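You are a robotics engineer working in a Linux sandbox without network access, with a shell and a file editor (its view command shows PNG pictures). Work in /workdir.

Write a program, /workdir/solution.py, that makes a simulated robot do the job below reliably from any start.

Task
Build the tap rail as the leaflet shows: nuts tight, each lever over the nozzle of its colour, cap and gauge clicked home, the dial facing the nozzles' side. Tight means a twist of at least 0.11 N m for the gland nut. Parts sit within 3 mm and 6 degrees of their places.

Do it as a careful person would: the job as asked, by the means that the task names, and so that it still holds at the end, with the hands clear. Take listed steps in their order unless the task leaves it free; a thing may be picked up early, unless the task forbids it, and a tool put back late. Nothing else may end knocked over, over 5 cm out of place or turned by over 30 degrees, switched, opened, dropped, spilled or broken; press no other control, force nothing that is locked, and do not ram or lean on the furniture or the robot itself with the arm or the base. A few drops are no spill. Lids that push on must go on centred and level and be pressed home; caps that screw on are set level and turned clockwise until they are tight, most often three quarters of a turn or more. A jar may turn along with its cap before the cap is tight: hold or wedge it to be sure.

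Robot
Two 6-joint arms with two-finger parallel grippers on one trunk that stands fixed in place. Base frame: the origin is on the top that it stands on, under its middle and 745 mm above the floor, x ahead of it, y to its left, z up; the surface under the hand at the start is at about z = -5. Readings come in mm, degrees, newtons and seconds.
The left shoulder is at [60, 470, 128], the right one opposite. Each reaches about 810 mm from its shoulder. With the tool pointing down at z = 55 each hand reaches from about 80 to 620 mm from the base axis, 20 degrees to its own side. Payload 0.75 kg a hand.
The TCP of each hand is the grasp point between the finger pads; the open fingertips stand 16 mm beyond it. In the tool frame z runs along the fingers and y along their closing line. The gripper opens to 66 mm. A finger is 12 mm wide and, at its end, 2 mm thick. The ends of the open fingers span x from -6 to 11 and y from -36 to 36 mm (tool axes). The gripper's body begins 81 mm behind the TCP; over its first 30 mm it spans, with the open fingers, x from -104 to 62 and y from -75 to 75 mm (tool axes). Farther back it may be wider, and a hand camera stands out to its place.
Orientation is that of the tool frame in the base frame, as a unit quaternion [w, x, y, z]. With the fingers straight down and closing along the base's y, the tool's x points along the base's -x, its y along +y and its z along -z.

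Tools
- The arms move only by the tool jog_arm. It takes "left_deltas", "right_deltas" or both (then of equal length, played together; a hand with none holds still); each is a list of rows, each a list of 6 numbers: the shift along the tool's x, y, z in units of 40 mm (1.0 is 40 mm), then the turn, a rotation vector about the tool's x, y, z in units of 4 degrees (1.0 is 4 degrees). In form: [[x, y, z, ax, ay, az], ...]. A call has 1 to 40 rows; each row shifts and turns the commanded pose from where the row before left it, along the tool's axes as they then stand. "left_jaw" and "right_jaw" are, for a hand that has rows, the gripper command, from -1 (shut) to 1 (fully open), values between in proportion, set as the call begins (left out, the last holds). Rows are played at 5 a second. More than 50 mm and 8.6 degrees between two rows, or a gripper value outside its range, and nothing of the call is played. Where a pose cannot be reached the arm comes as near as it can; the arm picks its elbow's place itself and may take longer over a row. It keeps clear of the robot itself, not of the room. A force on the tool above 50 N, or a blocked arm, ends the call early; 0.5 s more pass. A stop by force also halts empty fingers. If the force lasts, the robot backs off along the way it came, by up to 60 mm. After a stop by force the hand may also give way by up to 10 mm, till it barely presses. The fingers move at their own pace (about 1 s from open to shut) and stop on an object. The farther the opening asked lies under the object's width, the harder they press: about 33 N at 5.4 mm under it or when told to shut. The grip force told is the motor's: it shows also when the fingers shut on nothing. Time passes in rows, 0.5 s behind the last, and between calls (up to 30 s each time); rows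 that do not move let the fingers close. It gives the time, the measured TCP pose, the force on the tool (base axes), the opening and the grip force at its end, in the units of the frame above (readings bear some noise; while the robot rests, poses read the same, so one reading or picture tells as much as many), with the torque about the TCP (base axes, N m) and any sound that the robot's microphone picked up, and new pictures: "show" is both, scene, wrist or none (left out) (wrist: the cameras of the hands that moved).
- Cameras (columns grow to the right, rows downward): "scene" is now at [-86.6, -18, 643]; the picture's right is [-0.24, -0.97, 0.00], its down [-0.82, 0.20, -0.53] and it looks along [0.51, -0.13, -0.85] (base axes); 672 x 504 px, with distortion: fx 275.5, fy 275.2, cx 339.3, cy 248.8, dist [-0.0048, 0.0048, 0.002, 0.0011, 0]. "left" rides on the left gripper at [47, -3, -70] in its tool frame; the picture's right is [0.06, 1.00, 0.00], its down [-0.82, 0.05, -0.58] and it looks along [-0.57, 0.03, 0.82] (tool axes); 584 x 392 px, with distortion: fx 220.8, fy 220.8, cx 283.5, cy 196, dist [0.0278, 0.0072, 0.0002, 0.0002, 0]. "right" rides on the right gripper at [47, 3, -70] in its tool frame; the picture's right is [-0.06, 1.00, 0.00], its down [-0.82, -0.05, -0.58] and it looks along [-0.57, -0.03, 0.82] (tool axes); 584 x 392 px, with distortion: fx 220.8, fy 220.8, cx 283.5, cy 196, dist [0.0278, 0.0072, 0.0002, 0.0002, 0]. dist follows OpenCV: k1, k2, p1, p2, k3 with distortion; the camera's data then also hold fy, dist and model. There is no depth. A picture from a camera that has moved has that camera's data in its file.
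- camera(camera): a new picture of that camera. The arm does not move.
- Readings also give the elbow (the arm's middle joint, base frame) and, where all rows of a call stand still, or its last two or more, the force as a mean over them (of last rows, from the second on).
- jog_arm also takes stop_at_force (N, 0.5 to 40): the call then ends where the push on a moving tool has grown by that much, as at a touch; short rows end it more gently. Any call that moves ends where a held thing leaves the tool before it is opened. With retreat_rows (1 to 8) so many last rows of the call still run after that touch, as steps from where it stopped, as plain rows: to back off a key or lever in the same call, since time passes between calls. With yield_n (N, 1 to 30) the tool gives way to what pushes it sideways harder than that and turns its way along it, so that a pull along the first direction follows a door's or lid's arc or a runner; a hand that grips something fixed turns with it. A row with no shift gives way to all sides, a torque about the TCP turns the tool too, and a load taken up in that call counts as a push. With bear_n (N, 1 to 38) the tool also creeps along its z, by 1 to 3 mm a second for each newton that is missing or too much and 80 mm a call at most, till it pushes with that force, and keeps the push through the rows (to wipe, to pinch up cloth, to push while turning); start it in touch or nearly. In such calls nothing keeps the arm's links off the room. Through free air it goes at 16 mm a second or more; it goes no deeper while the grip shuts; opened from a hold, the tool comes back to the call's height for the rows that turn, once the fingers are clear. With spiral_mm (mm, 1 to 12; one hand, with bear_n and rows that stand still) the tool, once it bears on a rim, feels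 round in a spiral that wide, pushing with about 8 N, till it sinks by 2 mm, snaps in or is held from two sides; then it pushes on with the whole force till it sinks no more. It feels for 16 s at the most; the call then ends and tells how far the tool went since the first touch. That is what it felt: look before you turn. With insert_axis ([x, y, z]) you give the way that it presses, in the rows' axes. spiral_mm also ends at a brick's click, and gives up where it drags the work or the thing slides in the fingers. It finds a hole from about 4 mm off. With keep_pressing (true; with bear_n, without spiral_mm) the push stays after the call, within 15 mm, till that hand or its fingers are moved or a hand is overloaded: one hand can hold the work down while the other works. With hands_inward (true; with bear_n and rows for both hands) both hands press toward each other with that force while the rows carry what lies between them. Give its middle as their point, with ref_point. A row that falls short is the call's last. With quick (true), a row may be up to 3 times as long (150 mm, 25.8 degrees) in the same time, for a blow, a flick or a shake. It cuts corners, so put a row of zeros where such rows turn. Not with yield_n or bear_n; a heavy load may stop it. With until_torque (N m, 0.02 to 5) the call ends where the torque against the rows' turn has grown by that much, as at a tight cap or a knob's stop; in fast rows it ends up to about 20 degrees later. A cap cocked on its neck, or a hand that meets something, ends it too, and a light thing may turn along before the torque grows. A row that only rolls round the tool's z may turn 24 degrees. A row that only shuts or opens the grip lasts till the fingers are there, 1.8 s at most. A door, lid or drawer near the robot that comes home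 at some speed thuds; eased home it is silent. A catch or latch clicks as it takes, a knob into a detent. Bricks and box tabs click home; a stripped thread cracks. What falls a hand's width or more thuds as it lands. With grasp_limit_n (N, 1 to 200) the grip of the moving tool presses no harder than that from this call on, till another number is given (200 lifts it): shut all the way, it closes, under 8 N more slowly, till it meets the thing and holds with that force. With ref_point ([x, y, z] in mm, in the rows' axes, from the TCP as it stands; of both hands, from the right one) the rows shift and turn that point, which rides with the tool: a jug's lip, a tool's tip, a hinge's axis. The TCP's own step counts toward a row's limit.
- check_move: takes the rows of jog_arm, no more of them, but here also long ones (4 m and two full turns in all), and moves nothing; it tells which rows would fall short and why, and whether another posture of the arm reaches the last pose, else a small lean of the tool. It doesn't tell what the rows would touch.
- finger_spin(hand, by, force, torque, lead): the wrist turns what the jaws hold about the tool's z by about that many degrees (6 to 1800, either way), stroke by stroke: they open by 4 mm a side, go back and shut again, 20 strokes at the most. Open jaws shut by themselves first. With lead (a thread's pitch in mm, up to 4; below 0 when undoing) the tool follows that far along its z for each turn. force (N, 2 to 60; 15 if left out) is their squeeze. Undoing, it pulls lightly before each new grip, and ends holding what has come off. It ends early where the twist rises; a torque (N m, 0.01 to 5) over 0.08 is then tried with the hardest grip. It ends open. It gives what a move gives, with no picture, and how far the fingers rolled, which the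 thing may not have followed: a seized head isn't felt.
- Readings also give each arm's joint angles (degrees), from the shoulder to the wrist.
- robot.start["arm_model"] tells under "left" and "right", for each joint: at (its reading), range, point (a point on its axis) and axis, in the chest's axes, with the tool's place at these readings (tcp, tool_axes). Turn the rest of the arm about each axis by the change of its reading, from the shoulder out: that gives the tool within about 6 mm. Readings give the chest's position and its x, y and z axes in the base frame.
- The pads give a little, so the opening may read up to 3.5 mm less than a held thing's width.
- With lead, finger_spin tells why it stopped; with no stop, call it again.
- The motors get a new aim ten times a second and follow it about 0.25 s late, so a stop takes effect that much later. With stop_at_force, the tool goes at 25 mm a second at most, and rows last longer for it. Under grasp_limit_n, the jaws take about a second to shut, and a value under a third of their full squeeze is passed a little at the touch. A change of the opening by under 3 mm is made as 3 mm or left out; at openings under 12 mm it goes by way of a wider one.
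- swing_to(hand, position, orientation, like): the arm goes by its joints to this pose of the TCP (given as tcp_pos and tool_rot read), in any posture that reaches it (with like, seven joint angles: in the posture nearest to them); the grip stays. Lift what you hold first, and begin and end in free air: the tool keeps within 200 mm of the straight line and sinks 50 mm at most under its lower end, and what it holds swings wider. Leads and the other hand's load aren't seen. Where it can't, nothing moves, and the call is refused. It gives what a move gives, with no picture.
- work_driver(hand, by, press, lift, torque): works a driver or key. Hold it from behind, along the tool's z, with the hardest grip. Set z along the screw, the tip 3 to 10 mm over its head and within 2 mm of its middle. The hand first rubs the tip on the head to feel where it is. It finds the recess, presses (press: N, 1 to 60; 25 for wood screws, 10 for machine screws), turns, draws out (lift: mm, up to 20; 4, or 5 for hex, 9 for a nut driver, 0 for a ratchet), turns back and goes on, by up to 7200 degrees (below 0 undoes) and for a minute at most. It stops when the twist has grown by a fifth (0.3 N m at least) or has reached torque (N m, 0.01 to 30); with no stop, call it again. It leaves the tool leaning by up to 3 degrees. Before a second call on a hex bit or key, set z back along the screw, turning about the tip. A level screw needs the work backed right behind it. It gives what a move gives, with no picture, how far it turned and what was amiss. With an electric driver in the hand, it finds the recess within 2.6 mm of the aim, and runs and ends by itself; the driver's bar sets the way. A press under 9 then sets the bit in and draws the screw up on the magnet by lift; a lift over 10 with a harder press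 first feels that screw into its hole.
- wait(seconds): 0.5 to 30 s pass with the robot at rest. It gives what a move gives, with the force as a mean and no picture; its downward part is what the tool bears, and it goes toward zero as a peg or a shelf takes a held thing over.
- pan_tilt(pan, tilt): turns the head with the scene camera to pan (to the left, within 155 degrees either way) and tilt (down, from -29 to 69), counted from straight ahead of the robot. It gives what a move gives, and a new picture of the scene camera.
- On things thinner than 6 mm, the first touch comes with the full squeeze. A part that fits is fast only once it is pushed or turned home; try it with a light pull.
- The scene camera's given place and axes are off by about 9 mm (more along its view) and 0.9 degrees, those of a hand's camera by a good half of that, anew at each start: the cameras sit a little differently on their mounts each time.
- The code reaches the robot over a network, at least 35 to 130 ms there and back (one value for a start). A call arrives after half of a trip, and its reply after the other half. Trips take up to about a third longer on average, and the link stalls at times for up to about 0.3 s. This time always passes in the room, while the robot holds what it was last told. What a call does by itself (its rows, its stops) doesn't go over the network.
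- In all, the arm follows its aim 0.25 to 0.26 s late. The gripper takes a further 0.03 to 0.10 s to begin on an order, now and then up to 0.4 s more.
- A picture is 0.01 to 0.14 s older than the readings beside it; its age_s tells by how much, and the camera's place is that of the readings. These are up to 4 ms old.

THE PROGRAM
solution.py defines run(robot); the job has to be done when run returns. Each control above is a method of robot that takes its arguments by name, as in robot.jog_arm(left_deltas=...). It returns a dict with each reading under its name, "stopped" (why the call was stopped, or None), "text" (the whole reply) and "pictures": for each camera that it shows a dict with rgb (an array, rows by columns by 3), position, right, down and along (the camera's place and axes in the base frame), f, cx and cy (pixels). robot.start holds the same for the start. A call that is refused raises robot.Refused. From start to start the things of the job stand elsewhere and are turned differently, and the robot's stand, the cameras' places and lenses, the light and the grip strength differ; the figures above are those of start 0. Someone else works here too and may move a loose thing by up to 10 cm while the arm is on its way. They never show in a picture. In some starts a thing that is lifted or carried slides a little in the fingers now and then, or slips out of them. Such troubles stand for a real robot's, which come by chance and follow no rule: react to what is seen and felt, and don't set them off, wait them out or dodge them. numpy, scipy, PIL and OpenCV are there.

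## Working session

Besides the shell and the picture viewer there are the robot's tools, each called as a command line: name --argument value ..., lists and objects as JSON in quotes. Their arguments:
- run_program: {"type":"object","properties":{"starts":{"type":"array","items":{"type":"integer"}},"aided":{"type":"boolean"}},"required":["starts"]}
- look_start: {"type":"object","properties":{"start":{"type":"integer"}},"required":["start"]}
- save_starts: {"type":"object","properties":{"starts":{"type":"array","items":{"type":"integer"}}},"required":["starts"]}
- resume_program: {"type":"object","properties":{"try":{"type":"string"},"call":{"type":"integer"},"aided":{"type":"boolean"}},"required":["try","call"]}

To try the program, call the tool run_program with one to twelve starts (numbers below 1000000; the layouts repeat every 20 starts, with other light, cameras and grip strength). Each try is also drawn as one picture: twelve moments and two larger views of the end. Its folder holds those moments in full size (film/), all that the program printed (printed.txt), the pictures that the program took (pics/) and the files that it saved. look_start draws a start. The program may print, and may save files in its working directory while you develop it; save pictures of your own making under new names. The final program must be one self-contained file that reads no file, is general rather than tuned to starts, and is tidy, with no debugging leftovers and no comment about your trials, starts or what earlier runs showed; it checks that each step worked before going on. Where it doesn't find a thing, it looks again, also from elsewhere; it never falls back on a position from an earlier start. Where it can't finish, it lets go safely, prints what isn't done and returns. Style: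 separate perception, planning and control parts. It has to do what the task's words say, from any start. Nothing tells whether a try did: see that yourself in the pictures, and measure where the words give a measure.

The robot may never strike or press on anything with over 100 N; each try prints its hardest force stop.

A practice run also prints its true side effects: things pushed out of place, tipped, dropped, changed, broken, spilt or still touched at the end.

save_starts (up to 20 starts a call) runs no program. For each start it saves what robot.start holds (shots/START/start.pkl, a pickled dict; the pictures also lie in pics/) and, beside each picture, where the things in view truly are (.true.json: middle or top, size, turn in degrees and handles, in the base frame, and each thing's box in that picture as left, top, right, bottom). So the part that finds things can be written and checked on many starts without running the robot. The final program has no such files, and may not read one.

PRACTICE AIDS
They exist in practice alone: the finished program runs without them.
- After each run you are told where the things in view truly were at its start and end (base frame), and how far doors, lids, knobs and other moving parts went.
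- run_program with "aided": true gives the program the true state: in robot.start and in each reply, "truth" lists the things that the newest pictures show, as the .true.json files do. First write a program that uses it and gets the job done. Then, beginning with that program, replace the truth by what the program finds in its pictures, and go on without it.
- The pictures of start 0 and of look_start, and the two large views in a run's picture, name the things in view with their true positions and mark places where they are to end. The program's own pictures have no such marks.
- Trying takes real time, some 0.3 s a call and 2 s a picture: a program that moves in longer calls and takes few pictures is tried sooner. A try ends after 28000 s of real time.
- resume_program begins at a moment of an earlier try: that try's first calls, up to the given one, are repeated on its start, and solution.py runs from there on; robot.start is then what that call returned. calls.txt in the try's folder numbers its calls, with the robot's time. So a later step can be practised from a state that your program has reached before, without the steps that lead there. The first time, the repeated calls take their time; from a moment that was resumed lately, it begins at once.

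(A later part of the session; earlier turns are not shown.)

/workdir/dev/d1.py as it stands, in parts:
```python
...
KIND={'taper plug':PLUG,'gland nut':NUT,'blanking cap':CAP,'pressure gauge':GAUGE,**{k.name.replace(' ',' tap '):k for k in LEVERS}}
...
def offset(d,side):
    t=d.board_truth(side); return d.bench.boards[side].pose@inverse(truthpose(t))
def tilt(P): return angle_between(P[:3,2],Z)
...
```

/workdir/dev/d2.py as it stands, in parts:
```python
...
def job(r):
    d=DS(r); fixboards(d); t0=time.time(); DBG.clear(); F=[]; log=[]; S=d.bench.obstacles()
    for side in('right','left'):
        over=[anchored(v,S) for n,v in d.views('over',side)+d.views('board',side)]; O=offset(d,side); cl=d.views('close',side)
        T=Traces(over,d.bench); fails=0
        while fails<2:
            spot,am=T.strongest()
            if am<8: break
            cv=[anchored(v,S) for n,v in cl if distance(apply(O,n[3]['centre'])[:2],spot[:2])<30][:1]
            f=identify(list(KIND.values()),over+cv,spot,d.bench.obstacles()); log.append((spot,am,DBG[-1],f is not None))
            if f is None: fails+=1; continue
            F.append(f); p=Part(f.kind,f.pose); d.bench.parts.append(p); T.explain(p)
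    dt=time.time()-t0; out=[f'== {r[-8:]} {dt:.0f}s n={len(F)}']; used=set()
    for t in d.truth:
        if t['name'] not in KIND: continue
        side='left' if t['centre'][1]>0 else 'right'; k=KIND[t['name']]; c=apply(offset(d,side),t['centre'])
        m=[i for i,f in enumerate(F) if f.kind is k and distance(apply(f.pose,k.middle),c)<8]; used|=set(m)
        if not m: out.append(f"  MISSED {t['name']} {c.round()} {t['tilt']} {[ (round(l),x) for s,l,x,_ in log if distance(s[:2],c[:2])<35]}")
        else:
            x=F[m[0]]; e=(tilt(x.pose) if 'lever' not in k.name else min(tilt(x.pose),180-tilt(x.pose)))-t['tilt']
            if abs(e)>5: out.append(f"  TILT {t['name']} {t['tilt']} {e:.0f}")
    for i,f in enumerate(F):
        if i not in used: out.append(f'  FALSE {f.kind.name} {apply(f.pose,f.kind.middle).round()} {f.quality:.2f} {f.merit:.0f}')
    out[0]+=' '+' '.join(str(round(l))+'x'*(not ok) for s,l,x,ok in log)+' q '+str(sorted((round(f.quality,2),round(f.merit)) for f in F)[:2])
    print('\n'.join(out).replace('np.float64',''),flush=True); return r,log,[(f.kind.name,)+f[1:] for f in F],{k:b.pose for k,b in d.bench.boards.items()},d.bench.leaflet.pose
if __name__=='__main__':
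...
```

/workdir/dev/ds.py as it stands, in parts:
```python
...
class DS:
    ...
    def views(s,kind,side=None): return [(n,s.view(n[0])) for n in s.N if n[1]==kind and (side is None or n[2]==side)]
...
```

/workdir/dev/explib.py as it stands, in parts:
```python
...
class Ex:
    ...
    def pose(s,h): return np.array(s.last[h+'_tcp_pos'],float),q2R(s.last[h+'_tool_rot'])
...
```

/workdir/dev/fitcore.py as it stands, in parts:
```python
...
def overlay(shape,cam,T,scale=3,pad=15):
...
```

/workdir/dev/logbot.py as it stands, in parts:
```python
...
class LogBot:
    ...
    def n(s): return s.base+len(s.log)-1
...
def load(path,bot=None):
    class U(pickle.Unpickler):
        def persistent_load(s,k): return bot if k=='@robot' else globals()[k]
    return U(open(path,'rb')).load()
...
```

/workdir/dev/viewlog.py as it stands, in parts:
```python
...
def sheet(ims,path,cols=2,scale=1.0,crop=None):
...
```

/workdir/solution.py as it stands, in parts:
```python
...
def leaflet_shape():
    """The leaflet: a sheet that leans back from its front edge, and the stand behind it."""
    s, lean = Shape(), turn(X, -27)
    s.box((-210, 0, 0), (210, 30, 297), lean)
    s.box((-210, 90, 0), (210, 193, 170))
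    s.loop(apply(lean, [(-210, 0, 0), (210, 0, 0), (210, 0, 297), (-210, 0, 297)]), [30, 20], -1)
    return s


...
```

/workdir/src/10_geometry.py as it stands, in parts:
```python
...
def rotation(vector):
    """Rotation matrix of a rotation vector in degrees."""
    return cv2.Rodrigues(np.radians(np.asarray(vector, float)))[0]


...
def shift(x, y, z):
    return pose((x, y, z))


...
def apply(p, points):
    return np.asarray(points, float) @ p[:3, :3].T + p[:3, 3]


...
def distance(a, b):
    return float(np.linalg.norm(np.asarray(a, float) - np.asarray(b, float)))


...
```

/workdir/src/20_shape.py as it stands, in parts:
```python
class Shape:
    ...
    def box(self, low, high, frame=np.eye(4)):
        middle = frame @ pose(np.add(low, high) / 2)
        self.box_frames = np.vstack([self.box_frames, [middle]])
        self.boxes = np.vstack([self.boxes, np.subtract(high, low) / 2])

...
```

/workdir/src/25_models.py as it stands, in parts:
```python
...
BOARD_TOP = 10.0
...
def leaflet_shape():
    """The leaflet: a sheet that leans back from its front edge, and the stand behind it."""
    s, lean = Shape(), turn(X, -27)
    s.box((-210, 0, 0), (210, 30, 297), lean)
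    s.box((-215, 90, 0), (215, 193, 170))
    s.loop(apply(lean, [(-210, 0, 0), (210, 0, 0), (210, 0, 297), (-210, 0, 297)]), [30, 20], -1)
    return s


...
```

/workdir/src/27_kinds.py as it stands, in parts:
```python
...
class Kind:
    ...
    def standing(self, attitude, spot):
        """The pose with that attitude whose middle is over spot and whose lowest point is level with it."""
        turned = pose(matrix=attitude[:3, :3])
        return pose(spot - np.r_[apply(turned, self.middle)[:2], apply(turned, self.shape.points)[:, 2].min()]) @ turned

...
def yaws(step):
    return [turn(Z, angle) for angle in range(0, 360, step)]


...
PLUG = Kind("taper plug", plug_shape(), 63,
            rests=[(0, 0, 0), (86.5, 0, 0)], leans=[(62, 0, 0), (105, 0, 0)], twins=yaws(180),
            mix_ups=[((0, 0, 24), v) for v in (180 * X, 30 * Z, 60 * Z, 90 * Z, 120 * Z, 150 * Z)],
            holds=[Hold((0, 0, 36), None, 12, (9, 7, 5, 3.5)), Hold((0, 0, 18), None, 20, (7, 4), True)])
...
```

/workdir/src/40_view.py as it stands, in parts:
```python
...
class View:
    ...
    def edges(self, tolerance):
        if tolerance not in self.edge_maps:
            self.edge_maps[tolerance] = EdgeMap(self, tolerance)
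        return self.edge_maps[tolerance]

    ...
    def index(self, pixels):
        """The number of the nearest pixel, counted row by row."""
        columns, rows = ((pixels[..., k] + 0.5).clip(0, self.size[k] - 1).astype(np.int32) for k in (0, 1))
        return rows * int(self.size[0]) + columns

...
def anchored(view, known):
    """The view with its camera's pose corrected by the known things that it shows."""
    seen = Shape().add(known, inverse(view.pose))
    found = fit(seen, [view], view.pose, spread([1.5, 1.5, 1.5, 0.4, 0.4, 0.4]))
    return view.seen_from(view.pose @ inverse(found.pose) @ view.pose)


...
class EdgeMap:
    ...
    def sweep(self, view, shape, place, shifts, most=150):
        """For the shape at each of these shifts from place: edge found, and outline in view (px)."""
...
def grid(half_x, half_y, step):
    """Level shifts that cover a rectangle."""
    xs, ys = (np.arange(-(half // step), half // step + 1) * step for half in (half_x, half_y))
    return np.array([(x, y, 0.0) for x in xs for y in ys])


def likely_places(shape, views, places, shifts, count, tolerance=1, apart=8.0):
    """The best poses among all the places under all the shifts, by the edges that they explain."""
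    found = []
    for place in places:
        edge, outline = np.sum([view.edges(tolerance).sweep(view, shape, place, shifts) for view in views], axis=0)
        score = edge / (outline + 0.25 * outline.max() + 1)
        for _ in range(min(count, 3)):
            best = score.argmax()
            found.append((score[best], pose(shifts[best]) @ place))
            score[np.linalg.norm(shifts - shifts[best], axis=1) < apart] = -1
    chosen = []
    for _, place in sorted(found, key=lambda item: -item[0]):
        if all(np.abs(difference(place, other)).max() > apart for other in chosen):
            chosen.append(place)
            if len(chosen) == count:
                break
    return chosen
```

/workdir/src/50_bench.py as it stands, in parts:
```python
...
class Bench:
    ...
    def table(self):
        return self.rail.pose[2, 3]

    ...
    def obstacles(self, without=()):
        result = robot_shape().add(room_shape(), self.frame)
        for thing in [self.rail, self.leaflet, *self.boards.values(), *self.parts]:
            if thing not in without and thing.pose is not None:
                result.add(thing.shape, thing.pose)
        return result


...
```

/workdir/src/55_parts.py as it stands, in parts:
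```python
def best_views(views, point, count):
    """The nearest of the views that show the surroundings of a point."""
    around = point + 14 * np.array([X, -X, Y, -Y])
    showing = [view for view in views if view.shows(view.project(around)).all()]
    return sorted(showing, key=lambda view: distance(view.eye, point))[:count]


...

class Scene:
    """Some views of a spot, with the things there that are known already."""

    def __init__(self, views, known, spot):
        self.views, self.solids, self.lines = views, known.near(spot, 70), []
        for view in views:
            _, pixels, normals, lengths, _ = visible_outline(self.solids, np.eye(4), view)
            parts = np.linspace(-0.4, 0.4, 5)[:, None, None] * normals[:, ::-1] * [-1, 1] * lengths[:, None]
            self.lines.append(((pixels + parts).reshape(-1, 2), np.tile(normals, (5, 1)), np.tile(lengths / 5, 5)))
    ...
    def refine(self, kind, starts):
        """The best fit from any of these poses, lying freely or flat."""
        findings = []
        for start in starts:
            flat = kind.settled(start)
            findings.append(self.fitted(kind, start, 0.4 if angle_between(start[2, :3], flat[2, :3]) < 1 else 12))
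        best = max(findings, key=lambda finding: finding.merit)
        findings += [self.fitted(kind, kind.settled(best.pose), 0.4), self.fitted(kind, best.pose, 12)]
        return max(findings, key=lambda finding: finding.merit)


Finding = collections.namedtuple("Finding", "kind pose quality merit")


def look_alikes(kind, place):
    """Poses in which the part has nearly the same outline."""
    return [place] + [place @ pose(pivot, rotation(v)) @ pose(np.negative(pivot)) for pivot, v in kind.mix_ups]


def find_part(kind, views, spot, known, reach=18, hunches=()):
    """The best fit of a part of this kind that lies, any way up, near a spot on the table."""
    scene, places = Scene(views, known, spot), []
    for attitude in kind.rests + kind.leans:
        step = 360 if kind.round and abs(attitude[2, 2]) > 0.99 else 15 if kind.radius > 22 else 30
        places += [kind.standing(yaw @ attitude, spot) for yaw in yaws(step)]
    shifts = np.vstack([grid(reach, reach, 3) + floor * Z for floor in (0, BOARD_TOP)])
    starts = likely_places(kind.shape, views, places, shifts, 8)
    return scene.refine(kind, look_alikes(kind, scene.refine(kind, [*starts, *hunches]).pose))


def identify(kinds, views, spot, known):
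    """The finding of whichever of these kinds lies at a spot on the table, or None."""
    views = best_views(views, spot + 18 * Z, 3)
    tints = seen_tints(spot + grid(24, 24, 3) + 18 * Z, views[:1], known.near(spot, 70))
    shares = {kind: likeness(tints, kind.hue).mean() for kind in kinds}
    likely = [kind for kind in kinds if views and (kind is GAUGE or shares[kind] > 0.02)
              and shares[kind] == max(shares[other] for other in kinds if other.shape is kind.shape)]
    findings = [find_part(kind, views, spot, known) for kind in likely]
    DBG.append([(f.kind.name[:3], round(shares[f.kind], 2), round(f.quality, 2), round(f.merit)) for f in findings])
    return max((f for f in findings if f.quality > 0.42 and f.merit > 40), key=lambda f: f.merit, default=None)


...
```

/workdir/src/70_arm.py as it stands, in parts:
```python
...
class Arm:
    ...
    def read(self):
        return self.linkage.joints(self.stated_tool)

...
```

View /workdir/v/a.png

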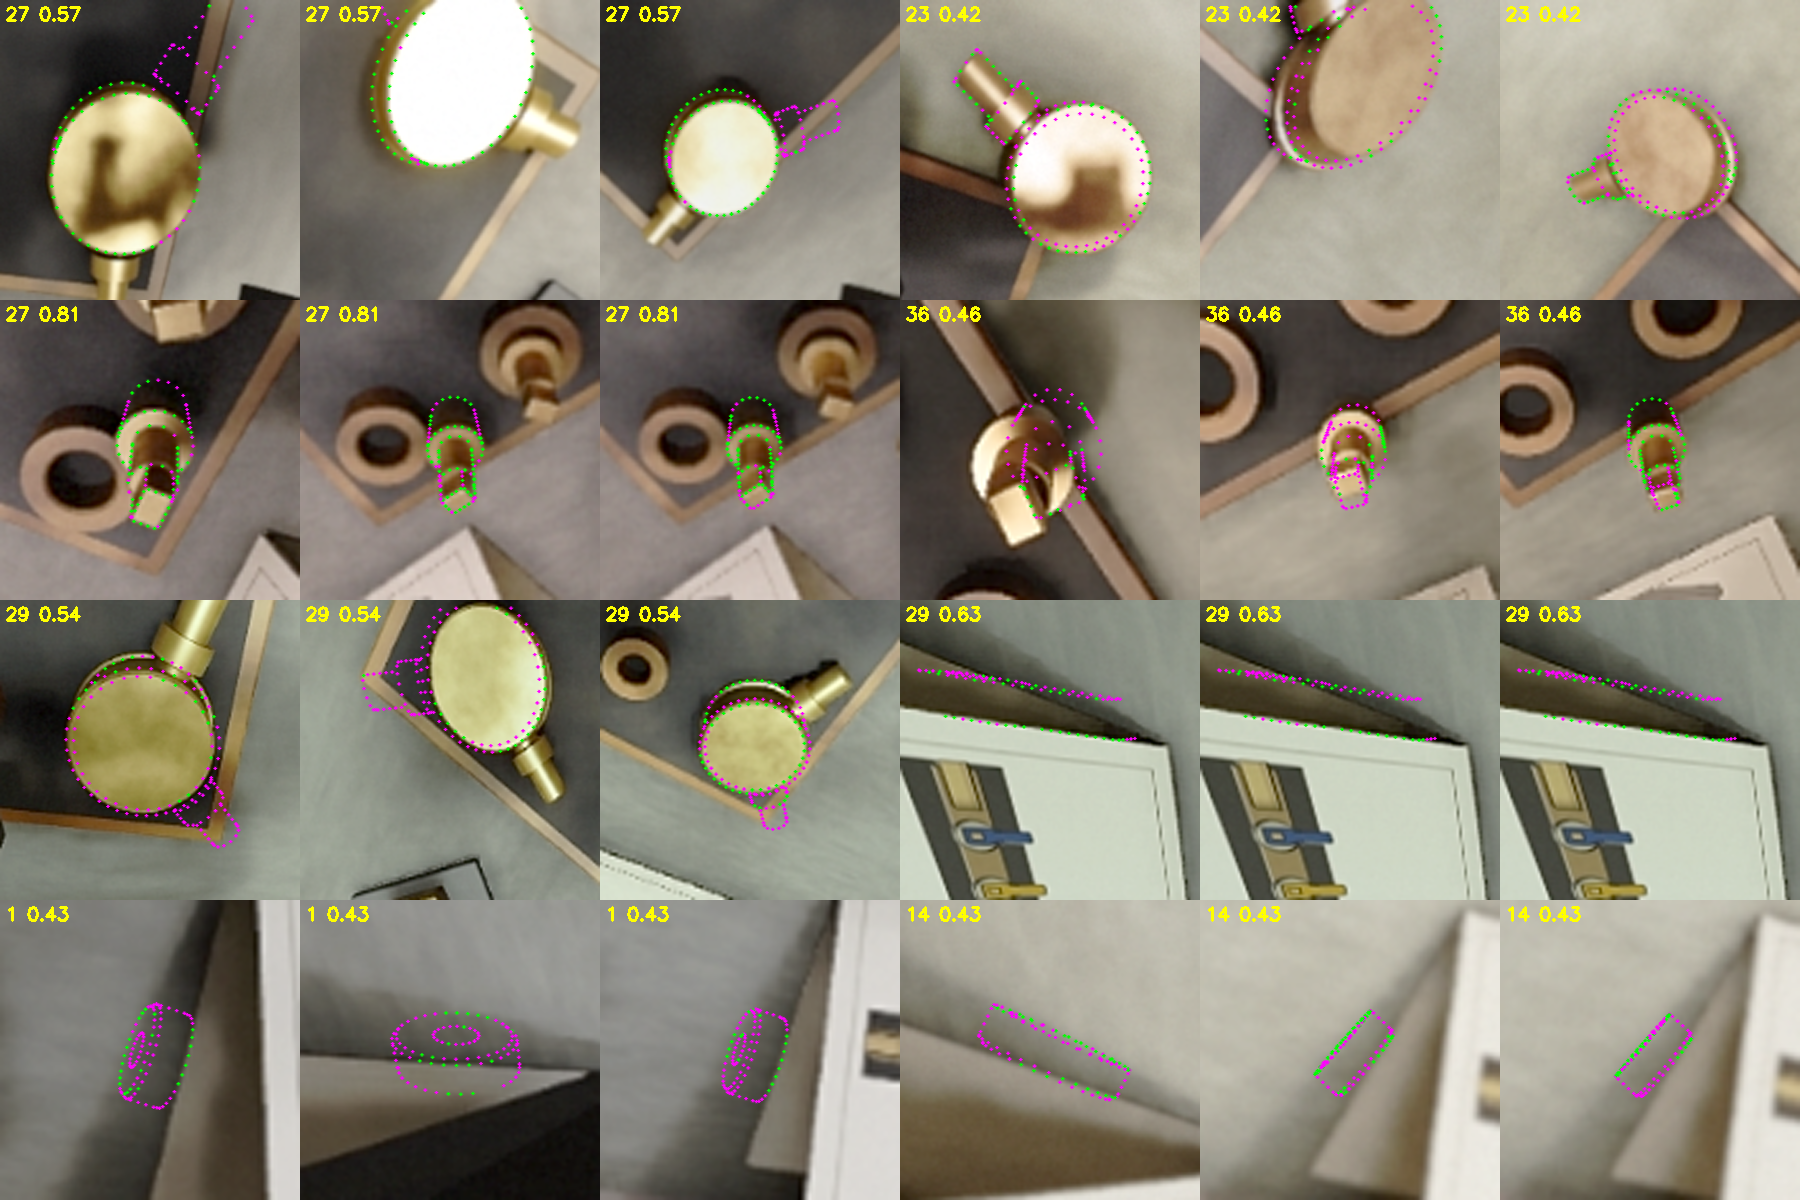

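```bash
cd /workdir && python - <<'EOF'
p='/workdir/src/55_parts.py'; s=open(p).read()
a=s.index('Finding = collections'); b=s.index('def identify')
s=s[:a]+'''def find_part(kind, views, spot, known, reach=18, hunches=()):
    """The best fit of a part of this kind that lies, any way up, near a spot on the table."""
    shifts, starts = np.vstack([grid(reach, reach, 3) + floor * Z for floor in (0, BOARD_TOP)]), list(hunches)
    for attitude in kind.rests + kind.leans:
        step = 360 if kind.round and abs(attitude[2, 2]) > 0.99 else 15 if kind.radius > 22 else 30
        places = [kind.standing(yaw @ attitude, spot) for yaw in yaws(step)]
        starts += likely_places(kind.shape, views, places, shifts, 4 if attitude is kind.rests[0] else 2)
    scene = Scene(views, known, spot)
    return scene.unmix(scene.refine(kind, starts))


'''+s[b:]
s=s.replace('''        return max(findings, key=lambda finding: finding.merit)

''','''        return max(findings, key=lambda finding: finding.merit)

    def unmix(self, found):
        """The finding, or a better one among the poses that look much the same."""
        for _ in range(3):
            starts = [found.pose @ pose(pivot, rotation(v)) @ pose(np.negative(pivot)) for pivot, v in found.kind.mix_ups]
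            other = self.refine(found.kind, starts)
            gain, found = other.merit - found.merit, max(found, other, key=lambda finding: finding.merit)
            if gain < 15 or found.merit < 0:
                break
        return found

''')
s=s.replace('''class Scene:''','''Finding = collections.namedtuple("Finding", "kind pose quality merit")


class Scene:''')
s=s.replace("f.quality > 0.42 and f.merit > 40","f.quality > 0.45 and f.merit > 70")
open(p,'w').write(s)
p='/workdir/src/40_view.py'; s=open(p).read()
s=s.replace("def likely_places(shape, views, places, shifts, count, tolerance=1, apart=8.0):","def likely_places(shape, views, places, shifts, count, slack=1.6, apart=8.0):")
s=s.replace('''    found = []
    for place in places:
        edge, outline = np.sum([view.edges(tolerance).sweep(view, shape, place, shifts) for view in views], axis=0)
''','''    maps = [view.edges(round(np.clip(slack * view.focal[0] / distance(view.eye, places[0][:3, 3]), 1, 3)))
            for view in views]
    found = []
    for place in places:
        edge, outline = np.sum([m.sweep(view, shape, place, shifts) for m, view in zip(maps, views)], axis=0)
''')
open(p,'w').write(s)
p='/workdir/src/27_kinds.py'; s=open(p).read()
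s=s.replace("apply(turned, self.middle)[:2]","apply(turned, self.core.mean(0))[:2]").replace("whose middle is over","whose bulk is over")
s=s.replace('''        return pose(spot - np.r_[apply(turned, self.core.mean(0))[:2], apply(turned, self.shape.points)[:, 2].min()]) @ turned
''','''        foot = np.r_[apply(turned, self.core).mean(0)[:2], apply(turned, self.shape.points)[:, 2].min()]
        return pose(spot - foot) @ turned
''')
open(p,'w').write(s)
p='/workdir/src/25_models.py'; s=open(p).read()
s=s.replace("s.box((-210, 0, 0), (210, 30, 297), lean)","s.box((-210, 0, 0), (210, 85, 297), lean)").replace("(-215, 90, 0), (215, 193, 170)","(-210, 90, 0), (210, 193, 170)")
open(p,'w').write(s)
EOF
cd dev; export OMP_NUM_THREADS=1; time python d2.py 23 27 36 29 14 1
```

```text
== _start14 44s n=11 190 184x 147 137 103 31x 115x 96 89 85 83 71 53 33 q [((0.65), 391), ((0.66), 166)]
== 0_start1 45s n=11 164 140 119 104 48x 42x 135 89 65 64 58 47 31 14x 13x q [((0.62), 159), ((0.72), 311)]
  TILT blanking cap 0 5
== _start27 40s n=10 185 169 97 95 35x 28x 118 90 89 85 66 62 8x q [((0.66), 351), ((0.7), 282)]
  MISSED taper plug [406. 215.  29.] 0 []
== _start23 44s n=11 207x 194 153 122 91 29x 94 92 82 73 69 65 56x 55 26x q [((0.59), 279), ((0.61), 112)]
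== _start29 38s n=11 163 147 138 94 31x 24x 175 113 112 94 87 78 64 9x q [((0.69), 391), ((0.73), 318)]
== _start36 40s n=11 189 163 149 140 25x 15x 193 142 91 89 61 54 54 9x q [((0.46), 71), ((0.75), 204)]
  MISSED taper plug [375. 278.  32.] 0 [(54, [('tap', (0.2), (0.46), 71), ('gla', (0.72), (0.13), -77), ('bla', (0.12), (0.31), 3), ('pre', (0.21), (-0.01), -269), ('yel', (0.2), (0.04), -83)])]
  FALSE taper plug [381. 276.  21.] 0.46 71
real	2m11.237s
user	4m14.241s
sys	0m0.895s
```

```bash
cd /workdir/dev && cat > t.py <<'EOF'
from d1 import *
R={x[0].split('start')[-1]:x for x in pickle.load(open('d2.pkl','rb'))}; K={k.name:k for k in KIND.values()}
for st in('14','23','36'):
    r,log,F,B,Lf=R[st]
    for s,l,x,ok in log:
        f=min(F,key=lambda f:distance(apply(f[1],K[f[0]].core).mean(0)[:2],s[:2]))
        if l>45: print(st,round(l),ok,f[0],(apply(f[1],K[f[0]].core).mean(0)-s).round(),round(tilt(f[1])),'' if ok else str(x).replace('np.float64',''))
r,log,F,B,Lf=R['36']; d=DS(r); S=d.bench.obstacles(); O=offset(d,'left'); xy=(375,278)
vs=[v for n,v in d.views('over','left')+d.views('board','left')]+[v for n,v in d.views('close','left') if distance(apply(O,n[3]['centre'])[:2],xy)<30][:1]
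vs=[anchored(v,S) for v in best_views(vs,np.r_[xy,15.],3)]; sc=Scene(vs,S,np.r_[xy,d.bench.table])
f=sc.unmix(sc.refine(PLUG,[shift(375,278,d.bench.table+10)])); print(f[1:])
sheet([('',overlay(PLUG.shape,v,f.pose,size=300,pad=25)) for v in vs],'/workdir/v/a.png',3)
EOF
python t.py
```

```text
14 190 True red lever [ 4. -1. 17.] 0 
14 184 False pressure gauge [29. -5. 21.] 90 [('tap', (0.4), (0.32), 18), ('gla', (0.57), (0.21), -69), ('bla', (0.17), (0.23), -30), ('pre', (0.4), (0.05), -99), ('yel', (0.35), (0.27), -26)]
14 147 True blue lever [ 4.  0. 18.] 0 
14 137 True yellow lever [ 1.  4. 10.] 90 
14 103 True pressure gauge [ 5. -8. 21.] 90 
14 115 False taper plug [3. 1. 9.] 89 [('tap', (0.25), (0.37), 44), ('gla', (0.73), (0.23), -44), ('bla', (0.12), (0.27), -13), ('pre', (0.26), (0.1), -207), ('yel', (0.22), (0.35), 44)]
14 96 True taper plug [-4. -2. 27.] 0 
14 89 True gland nut [ 1. -0. 18.] 0 
14 85 True gland nut [-10.   3.  18.] 0 
14 83 True gland nut [ 2.  0. 17.] 0 
14 71 True taper plug [ 12. -22.   9.] 89 
14 53 True taper plug [ 1.  1. 27.] 0 
23 207 False pressure gauge [10. 37. 18.] 84 [('tap', (0.26), (0.17), -74), ('gla', (0.68), (0.14), -99), ('bla', (0.17), (0.18), -51), ('pre', (0.25), (-0.11), -259), ('yel', (0.21), (0.09), -93)]
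23 194 True yellow lever [-4. 11. 14.] 14 
23 153 True blue lever [-1. -2. 18.] 0 
23 122 True pressure gauge [-5. 17. 18.] 84 
23 91 True red lever [-11.   1.  17.] 0 
23 94 True gland nut [16. -8. 18.] 0 
23 92 True gland nut [-1.  0. 17.] 0 
23 82 True taper plug [-5. -1. 16.] 0 
23 73 True blanking cap [ 4.  5. 11.] 90 
23 69 True taper plug [ 12. -16.  10.] 86 
23 65 True gland nut [ 8.  0. 18.] 0 
23 56 False gland nut [  24. -116.   18.] 0 [('tap', (0.74), (-0.03), -95), ('gla', (0.05), (0.01), -82), ('bla', (0.18), (-0.1), -73), ('pre', (0.8), (-0.03), -133), ('yel', (0.93), (-0.09), -82)]
23 55 True taper plug [-0. -2. 27.] 0 
36 189 True pressure gauge [-20.  14.  17.] 84 
36 163 True red lever [-2. -4. 17.] 1 
36 149 True blue lever [-6. -2. 15.] 17 
36 140 True yellow lever [ 2.  4. 18.] 0 
36 193 True blanking cap [ 2. -2. 17.] 0 
36 142 True taper plug [ 12. -12.  17.] 0 
36 91 True gland nut [-2. -3. 17.] 0 
36 89 True gland nut [-2. -5. 16.] 0 
36 61 True taper plug [-15.  -7.  28.] 0 
36 54 True taper plug [-21.  -2.  16.] 0 
36 54 True gland nut [-3. -9. 15.] 28 
(array([[  1.  ,   0.05,  -0.  , 375.58],
       [ -0.05,   1.  ,   0.  , 278.15],
       [  0.  ,  -0.  ,   1.  ,   4.62],
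       [  0.  ,   0.  ,   0.  ,   1.  ]]), np.float64(0.7813377087021539), np.float64(245.64946235885742))
```

View /workdir/v/a.png

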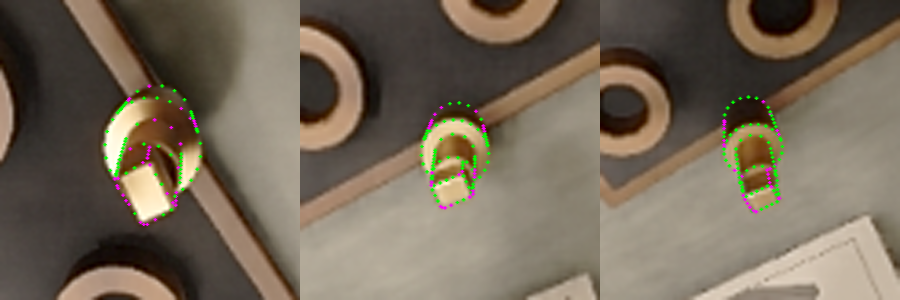

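```bash
cd /workdir && python - <<'EOF'
p='/workdir/src/55_parts.py'; s=open(p).read()
s=s.replace("def find_part(kind, views, spot, known, reach=18, hunches=()):","def find_part(kind, views, spot, known, hunches=()):")
s=s.replace("    shifts, starts = np.vstack([grid(reach, reach, 3) + floor","    reach = 16 + 0.55 * kind.radius\n    shifts, starts = np.vstack([grid(reach, reach, 3.5) + floor")
open(p,'w').write(s)
p='/workdir/src/40_view.py'; s=open(p).read()
s=s.replace("slack=1.6","slack=1.8")
open(p,'w').write(s)
EOF
cd dev; cat > t.py <<'EOF'
from d1 import *
R={x[0].split('start')[-1]:x for x in pickle.load(open('d2.pkl','rb'))}; K={k.name:k for k in KIND.values()}; ims=[]
for st,am in(('14',115),('23',56)):
    r,log,F,B,Lf=R[st]; d=DS(r); d.bench.leaflet.pose=Lf; S=d.bench.obstacles(); O=offset(d,'left'); spot=[s for s,l,x,ok in log if round(l)==am][0]; xy=spot[:2]
    vs=[v for n,v in d.views('over','left')+d.views('board','left')]+[v for n,v in d.views('close','left') if distance(apply(O,n[3]['centre'])[:2],xy)<30][:1]
    vs=[anchored(v,S) for v in best_views(vs,np.r_[xy,15.],3)]; t0=time.time()
    f=find_part(PLUG,vs,spot,S); print(spot,f[2:],time.time()-t0)
    ims+=[('',overlay(PLUG.shape,v,f.pose,size=300,pad=25 if st=='14' else 70)) for v in (vs*3)[:3]]
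sheet(ims,'/workdir/v/a.png',6)
EOF
python t.py
```

```text
[394.16 149.74  -7.13] (np.float64(0.41695001539382615), np.float64(76.27381220810646)) 0.7234082221984863
[209.1  534.32  -3.32] (np.float64(-0.026654003908079763), np.float64(-101.9459155877954)) 0.46083807945251465
```

View /workdir/v/a.png

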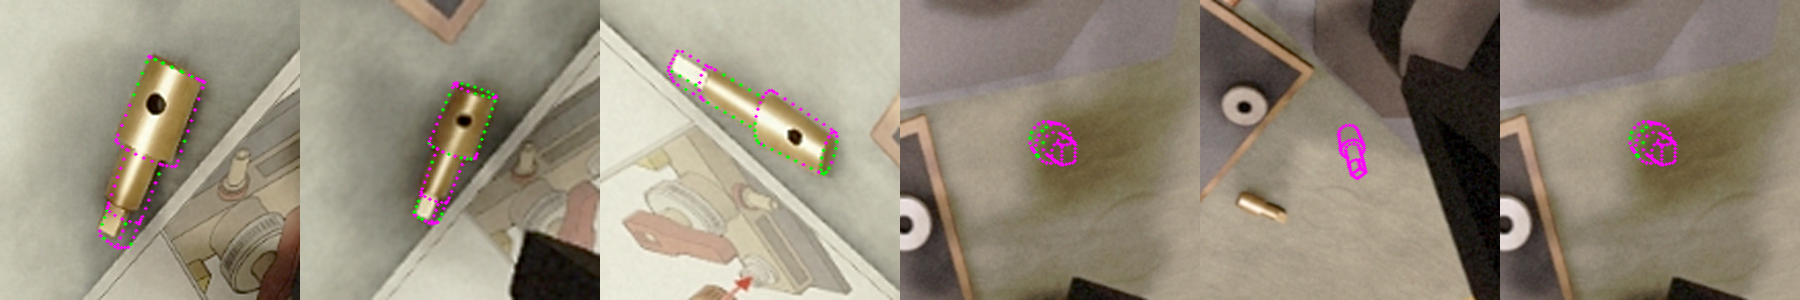

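```bash
cd /workdir && python - <<'EOF'
p='/workdir/src/55_parts.py'; s=open(p).read()
s=s.replace('''            other = self.refine(found.kind, starts)
''','''            starts += [pose(3.5 * way) @ found.pose for way in (X, -X, Y, -Y)]
            other = self.refine(found.kind, starts)
''')
open(p,'w').write(s)
EOF
cd dev; export OMP_NUM_THREADS=1; cat x7.py x5.py x6.py; (python d2.py > d2.txt 2>&1 &)
```

```text
def steer(arm,cols,gain,wayscale,n=5,zt=1.5):
    out=[]
    for k in range(n+1):
        e=difference(arm.linkage.tool(arm.goal),arm.tool); out.append((np.hypot(*e[:2]),e[2]))
        if k==n: break
        if out[-1][0]<.3 and abs(e[2])<zt: continue
        rows=[0,1,5]; cs=list(cols)
        if abs(e[2])>zt: rows+=[2]; cs+=[1]
        st=np.linalg.pinv(arm.linkage.jacobian(arm.goal)[rows][:,cs])@e[rows]
        arm.trim[cs]+=gain*st; arm.way[cs]=np.clip(arm.way[cs]+st/wayscale,-1,1); arm.follow([arm.goal],3)
    return out
def run(robot):
    b=LogBot(robot); c=Crew(b); rng=np.random.default_rng(1); dips=collections.defaultdict(list); raw=[]
    for arm in c.arms.values(): arm.take_over(); c.park(arm)
    for side,p in(('left',(260,30,150)),('right',(330,-60,150))):
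        arm=c.arms[side]; T0=pose(p,rotation(Z*30)@DOWN); c.travel(arm,T0,rest=1)
        for k in range(32):
            cfg=[((),3),((0,2,3,4),3),((2,),3),((0,2,3,4),1)][k%4]
            arm.trim[:]=0; T=shift(*rng.normal(0,10,2),0)@T0; arm.slide(shift(0,0,20)@T); arm.slide(T,7)
            arm.way[list(cfg[0])]=0; arm.follow([arm.goal],3)
            a=arm.tool; o=[]; q0=arm.read; e0=np.array(arm._reading('elbow'))
            for dz in(-4,-4):
                q=arm.goal.copy(); q[1]+=dz/arm.linkage.jacobian(q)[2,1]; arm.follow([q],cfg[1]); d=difference(arm.tool,a)[:3]; o+=list(rotation(-Z*q[0])@d)
            dips[cfg].append(o); raw.append(np.r_[k%4,arm.read-q0,(rotation(-Z*q[0])@(arm._reading('elbow')-e0))[1],o[3:]])
    for cfg,v in dips.items(): print(cfg,np.mean(v,0),np.std(v,0))
    print(np.array(raw)[:16])

def run(robot):
    global b_
    b=b_=LogBot(robot)
    try:
        c=b.restore('/workdir/runs/013_start21/ck32.pkl'); c.link.reading=robot.start; arm=c.arms['left']; x=BOSSES[0]; P=lambda k:[p for p in c.bench.parts if k in p.name]
        plug=P('plug')[0]; site=c.bench.rail.pose@shift(x,0,0)
        y=best_yaw(c,arm,lambda y:[plug.pose@topgrip(y,27),site@shift(0,0,60)@topgrip(y,27)],range(0,360,15),30,(plug,))
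        pick(c,arm,plug,topgrip(y,27),12); site=carry_over(c,arm,x,60,[20,200]); moveto(arm,site,0,0,58); arm.settle(.8,3)
        w=descend(arm,site,(48,38,32,28,25)); let_go(c,arm,site,29,30)
        nut=P('nut')[2]; y=best_yaw(c,arm,lambda y:[nut.pose@topgrip(y,1.5,2)],range(0,360,15),54,(nut,))
        pick(c,arm,nut,topgrip(y,1.5,2),36); site=carry_over(c,arm,x,86,range(0,360,15)); moveto(arm,site,0,0,80); arm.settle(.8,3)
        w=descend(arm,site,(72,62,54,50,47)); moveto(arm,site,0,0,49); arm.grip(50); arm.load=None; nut.pose=site@shift(0,0,46)
        def roll_to(a,z,**k):
            q=arm.linkage.joints(site@shift(0,0,z)@pose((0,0,9),DOWN)); q[5]=a; return arm.follow([q],**k)
        def pos(): return (apply(inverse(site)@arm.tool,(0,0,9))).round(1)
        for stroke in range(4):
            roll_to(-160,49-stroke); arm.settle(.8,2); arm.grip(0)
            r=roll_to(160 if stroke<3 else -50,48.2-stroke,until_torque=.2)
            if stroke<3: arm.grip(50)
        out=[]
        for k in range(40):
            r=roll_to(arm.goal[5]+4,45.5,pace=20); tq=r['left_wrist_torque'][2]; out.append(f'{arm.read[5]+160+960:.0f}:{tq:.2f}')
            if tq>.35: break
        print(' '.join(out[-5:])); arm.grip(50)
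        r=arm.slide(shift(0,0,60)@arm.linkage.tool(arm.goal),show='wrist',rest=1); tru(b,'left',site[:3,3])
        print('=== lever'); arm=c.arms['right']; lev=P('blue')[0]; site=c.bench.rail.pose@shift(x,0,0)
        y=best_yaw(c,arm,lambda y:[T@grip_pose((0,0,7),y*X,-Z,5.5) for T in(lev.pose,site@shift(0,0,90)@turn(Z,20))],(1,-1),38,(lev,))
        G=grip_pose((0,0,7),y*X,-Z,5.5); pick(c,arm,lev,G,20)
        site=carry_over(c,arm,x,108,[20]); refit(c,arm,plug,arm.view(),(.3,.3,.3,.3,.3,8),NEAR); site=site@turn(Z,wrap(heading(plug.pose[:3,0])-heading(site[:3,0]),180)); print('key yaw',rel(c,site))
        for dx,dy in((2,0),(0,-2),(-1.2,0),(0,1.2),(0,0),(0,0),(0,0)):
            moveto(arm,site,dx,dy,89); moveto(arm,site,dx,dy,86); arm.settle(.5,3); print('  start',where(arm,site))
            w=descend(arm,site,(83,80,77,74),dx,dy,6)
            if w[2]<79 and dx==dy==0: break
        w=descend(arm,site,(71,68,65),stop=8); inhand(arm,b.camera(camera='right')); tru(b,'right',site[:3,3],40)
        moveto(arm,site,0,0,w[2]); out=[]
        for a in(-5,-10,-15,-20):
            r=moveto(arm,site@turn(Z,a),0,0,w[2],20); out.append(f"{a}:{where(arm,site)[5]:.1f}/{r['right_wrist_torque'][2]}")
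        print(out); r=let_go(c,arm,site@turn(Z,-20),w[2],38); tru(b,'right',site[:3,3],40); refit(c,arm,lev,arm.view(r['pictures']['right']))
        print('=== gauge'); g=P('gauge')[0]; so=c.bench.rail.pose@shift(SOCKET,0,0); gp=lambda s:grip_pose((0,0,51.6),s*X,-Z-Y,6)
        y=best_yaw(c,arm,lambda s:[g.pose@gp(s)],(1,-1),66,(g,)); pick(c,arm,g,gp(y),48)
        site=carry_over(c,arm,SOCKET,52,range(0,360,15)); print('gauge yaw',rel(c,site)); moveto(arm,site,0,0,47); arm.settle(.6,4)
        w=descend(arm,site,(43,39,35,31,28,25)); inhand(arm,b.camera(camera='right')); moveto(arm,site,0,0,w[2]); arm.grip(66); arm.load=None; g.pose=site@shift(0,0,w[2])
        r=arm.slide(arm.linkage.tool(arm.goal)@shift(0,0,-50),show='wrist',rest=1); tru(b,'right',site[:3,3]); refit(c,arm,g,arm.view(r['pictures']['right']),(2,2,3,3,3,8))
        top=level(g.pose,g.pose[2,3])@shift(0,0,75.4); press(c,arm,top,(5,10,15,20,25,30,35),(0,180)); tru(b,'right',site[:3,3])
    finally: b.save()

def exhibit(c,b,arm):
    other=c.arms['right' if arm.side=='left' else 'left']; s=arm.linkage.sign; p=arm.load
    zt=unit(np.array([.25,s*1.,-.35])); yt=unit(np.cross(zt,Z)); A=pose((300,-20*s,190),np.c_[np.cross(yt,zt),yt,zt])
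    if abs(arm.linkage.joints(A)[5])>120: A=A@turn(Z,180)
    c.travel(arm,A,rest=1); c.busy=None; T=arm.tool@p.grasp; mid=apply(T,p.shape.points.mean(0))
    for d in((0.1,-s*1.,-.05),(0.25,-s*1,-.6)):
        zo=unit(d); yo=unit(np.cross(zo,Z)); R=np.c_[np.cross(yo,zo),yo,zo]
        if abs(other.linkage.joints(pose(mid,R))[5])>120: R=R@rotation(Z*180)
        B=pose(mid-R@(10,0,62),R); other.follow(c.space(other).route(other.goal,other.linkage.joints(B@shift(0,0,-60)))); r=other.slide(B,rest=1,show='wrist'); v=other.view(r['pictures'][other.side]); b.note('fit',p.name,v.pose,T,other.side); other.slide(B@shift(0,0,-70))
    c.park(other); c.busy=arm
def run(robot):
    global b_
    b=b_=LogBot(robot)
    try:
        c=b.restore('/workdir/runs/013_start21/ck32.pkl'); c.link.reading=robot.start; P=lambda k:[p for p in c.bench.parts if k in p.name]
        for side,p,gs,w in(('left',P('nut')[2],[topgrip(y,3,2) for y in range(0,360,30)],36),('left',P('cap')[0],[topgrip(y,5,2) for y in range(0,360,30)],22),('right',P('blue')[0],[grip_pose((0,-12,7),s*X,-Z,4) for s in(1,-1)],20),('right',P('gauge')[0],[grip_pose((0,0,51.6),s*X,-Y,6) for s in(1,-1)],48)):
            arm=c.arms[side]; G=gs[best_yaw(c,arm,lambda k:[p.pose@gs[k]],range(len(gs)),w+18,(p,))]; pick(c,arm,p,G,w); exhibit(c,b,arm)
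            c.travel(arm,shift(0,0,25)@p.pose@inverse(p.grasp)); arm.slide(p.pose@inverse(p.grasp),7); arm.grip(min(66,w+18)); arm.load=None; arm.slide(shift(0,0,50)@arm.linkage.tool(arm.goal)); c.park(arm)
    finally: b.save()
```

```bash
cd /workdir; cat runs/017_start2/printed.txt | head -30 | cut -c1-260; cat runs/019_start2/printed.txt | head -20 | cut -c1-260; ls runs/017_start2; ls runs | head -30
```

```text
creep [-0.04  0.16 -0.22  0.    0.05 -0.01]
creep [ 0.04 -0.16  0.21 -0.   -0.05  0.  ]
creep [ 0.26  0.22 -0.29 -0.43  0.14  0.16]
creep [ 0.3   0.06 -0.08 -0.43  0.1   0.05]
creep [-0.32 -0.06  0.09  0.   -0.02  0.07]
creep [-0.23 -0.13 -0.5   0.    0.33 -0.14]
creep [-0.58  0.13  0.23 -0.   -0.18 -0.07]
creep [ 0.14  0.05 -0.07  0.    0.01  0.02]
creep [0. 0. 0. 0. 0. 0.]
creep [-0.05 -0.04  0.59  0.   -0.3  -0.01]
creep [0. 0. 0. 0. 0. 0.]
creep [0. 0. 0. 0. 0. 0.]
((), 3) [ -0.31   0.05  -6.08  -0.42  -0.04 -10.06] [0.46 0.26 2.39 0.5  0.23 2.96]
((0, 2, 3, 4), 3) [ 0.6   0.08 -4.67  0.41  0.01 -9.42] [0.43 0.22 3.05 0.62 0.19 2.53]
((2,), 3) [ 1.    0.02 -4.72  0.92  0.04 -9.02] [0.6  0.33 2.45 0.68 0.44 2.39]
((0, 2, 3, 4), 1) [ 0.63 -0.09 -4.29  0.59  0.02 -8.71] [0.35 0.29 2.37 0.56 0.38 2.61]
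[[  0.     0.01   1.23  -0.02   0.     0.07   0.01  -0.19   0.27   0.1  -10.2 ]
 [  1.     0.07   0.66   0.09  -0.1    0.08   0.08  -0.17  -0.42   0.3   -6.2 ]
 [  2.     0.05   1.33  -0.16  -0.06  -0.23   0.05  -0.49   1.88   0.21 -10.4 ]
 [  3.     0.02   0.99  -0.03  -0.1   -0.14   0.03   0.2    0.9   -0.19  -8.1 ]
 [  0.     0.05   0.9    0.26  -0.05  -0.1    0.06  -0.69  -0.41   0.3   -8.9 ]
 [  1.     0.04   1.16  -0.    -0.18  -0.2    0.06  -0.09   1.08  -0.28  -9.7 ]
 [  2.     0.05   1.18   0.01  -0.2   -0.23  -0.04   0.66   1.18  -0.3  -10.  ]
 [  3.    -0.03   1.01   0.03   0.17  -0.02  -0.05   0.22   0.26   0.32  -8.5 ]
 [  0.    -0.01   0.72   0.63   0.04  -0.43  -0.01   0.9   -0.76   0.02  -9.4 ]
 [  1.    -0.01   1.12   0.16   0.07  -0.02  -0.02   0.46  -0.14   0.17 -10.3 ]
 [  2.     0.03   1.06   0.18   0.02  -0.43   0.36   1.14   1.15   0.36  -9.9 ]
 [  3.    -0.03   0.97   0.09   0.02  -0.36   0.08  -0.34   1.25  -0.17  -8.6 ]
 [  0.    -0.     0.5    0.48  -0.05  -0.29   0.    -0.67  -0.7   -0.16  -6.8 ]
 [  1.     0.01   1.4   -0.01  -0.14  -0.09  -0.09   0.61   0.82  -0.37 -11.8 ]
 [  2.     0.07   1.39  -0.17   0.01   0.17   0.07   0.77   0.52   0.64 -10.8 ]
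 [  3.     0.02   0.49   0.11   0.07  -0.27   0.49   0.11   0.67   0.45  -4.9 ]]
calls.txt
film
film.png
pics
printed.txt
rec.pkl
solution.py
002_start1
003_start0
004_start0
005_start0
005_start6
005_start9
006_start0
006_start7
007_start0
008_start0
008_start3
009_start1
010_start1
011_start1
012_start1
013_start21
014_start21
015_start21
016_start21
017_start2
017_start21
018_start2
019_start2
020_start1
020_start2
020_start4
020_start6
021_start10
021_start11
021_start13
```

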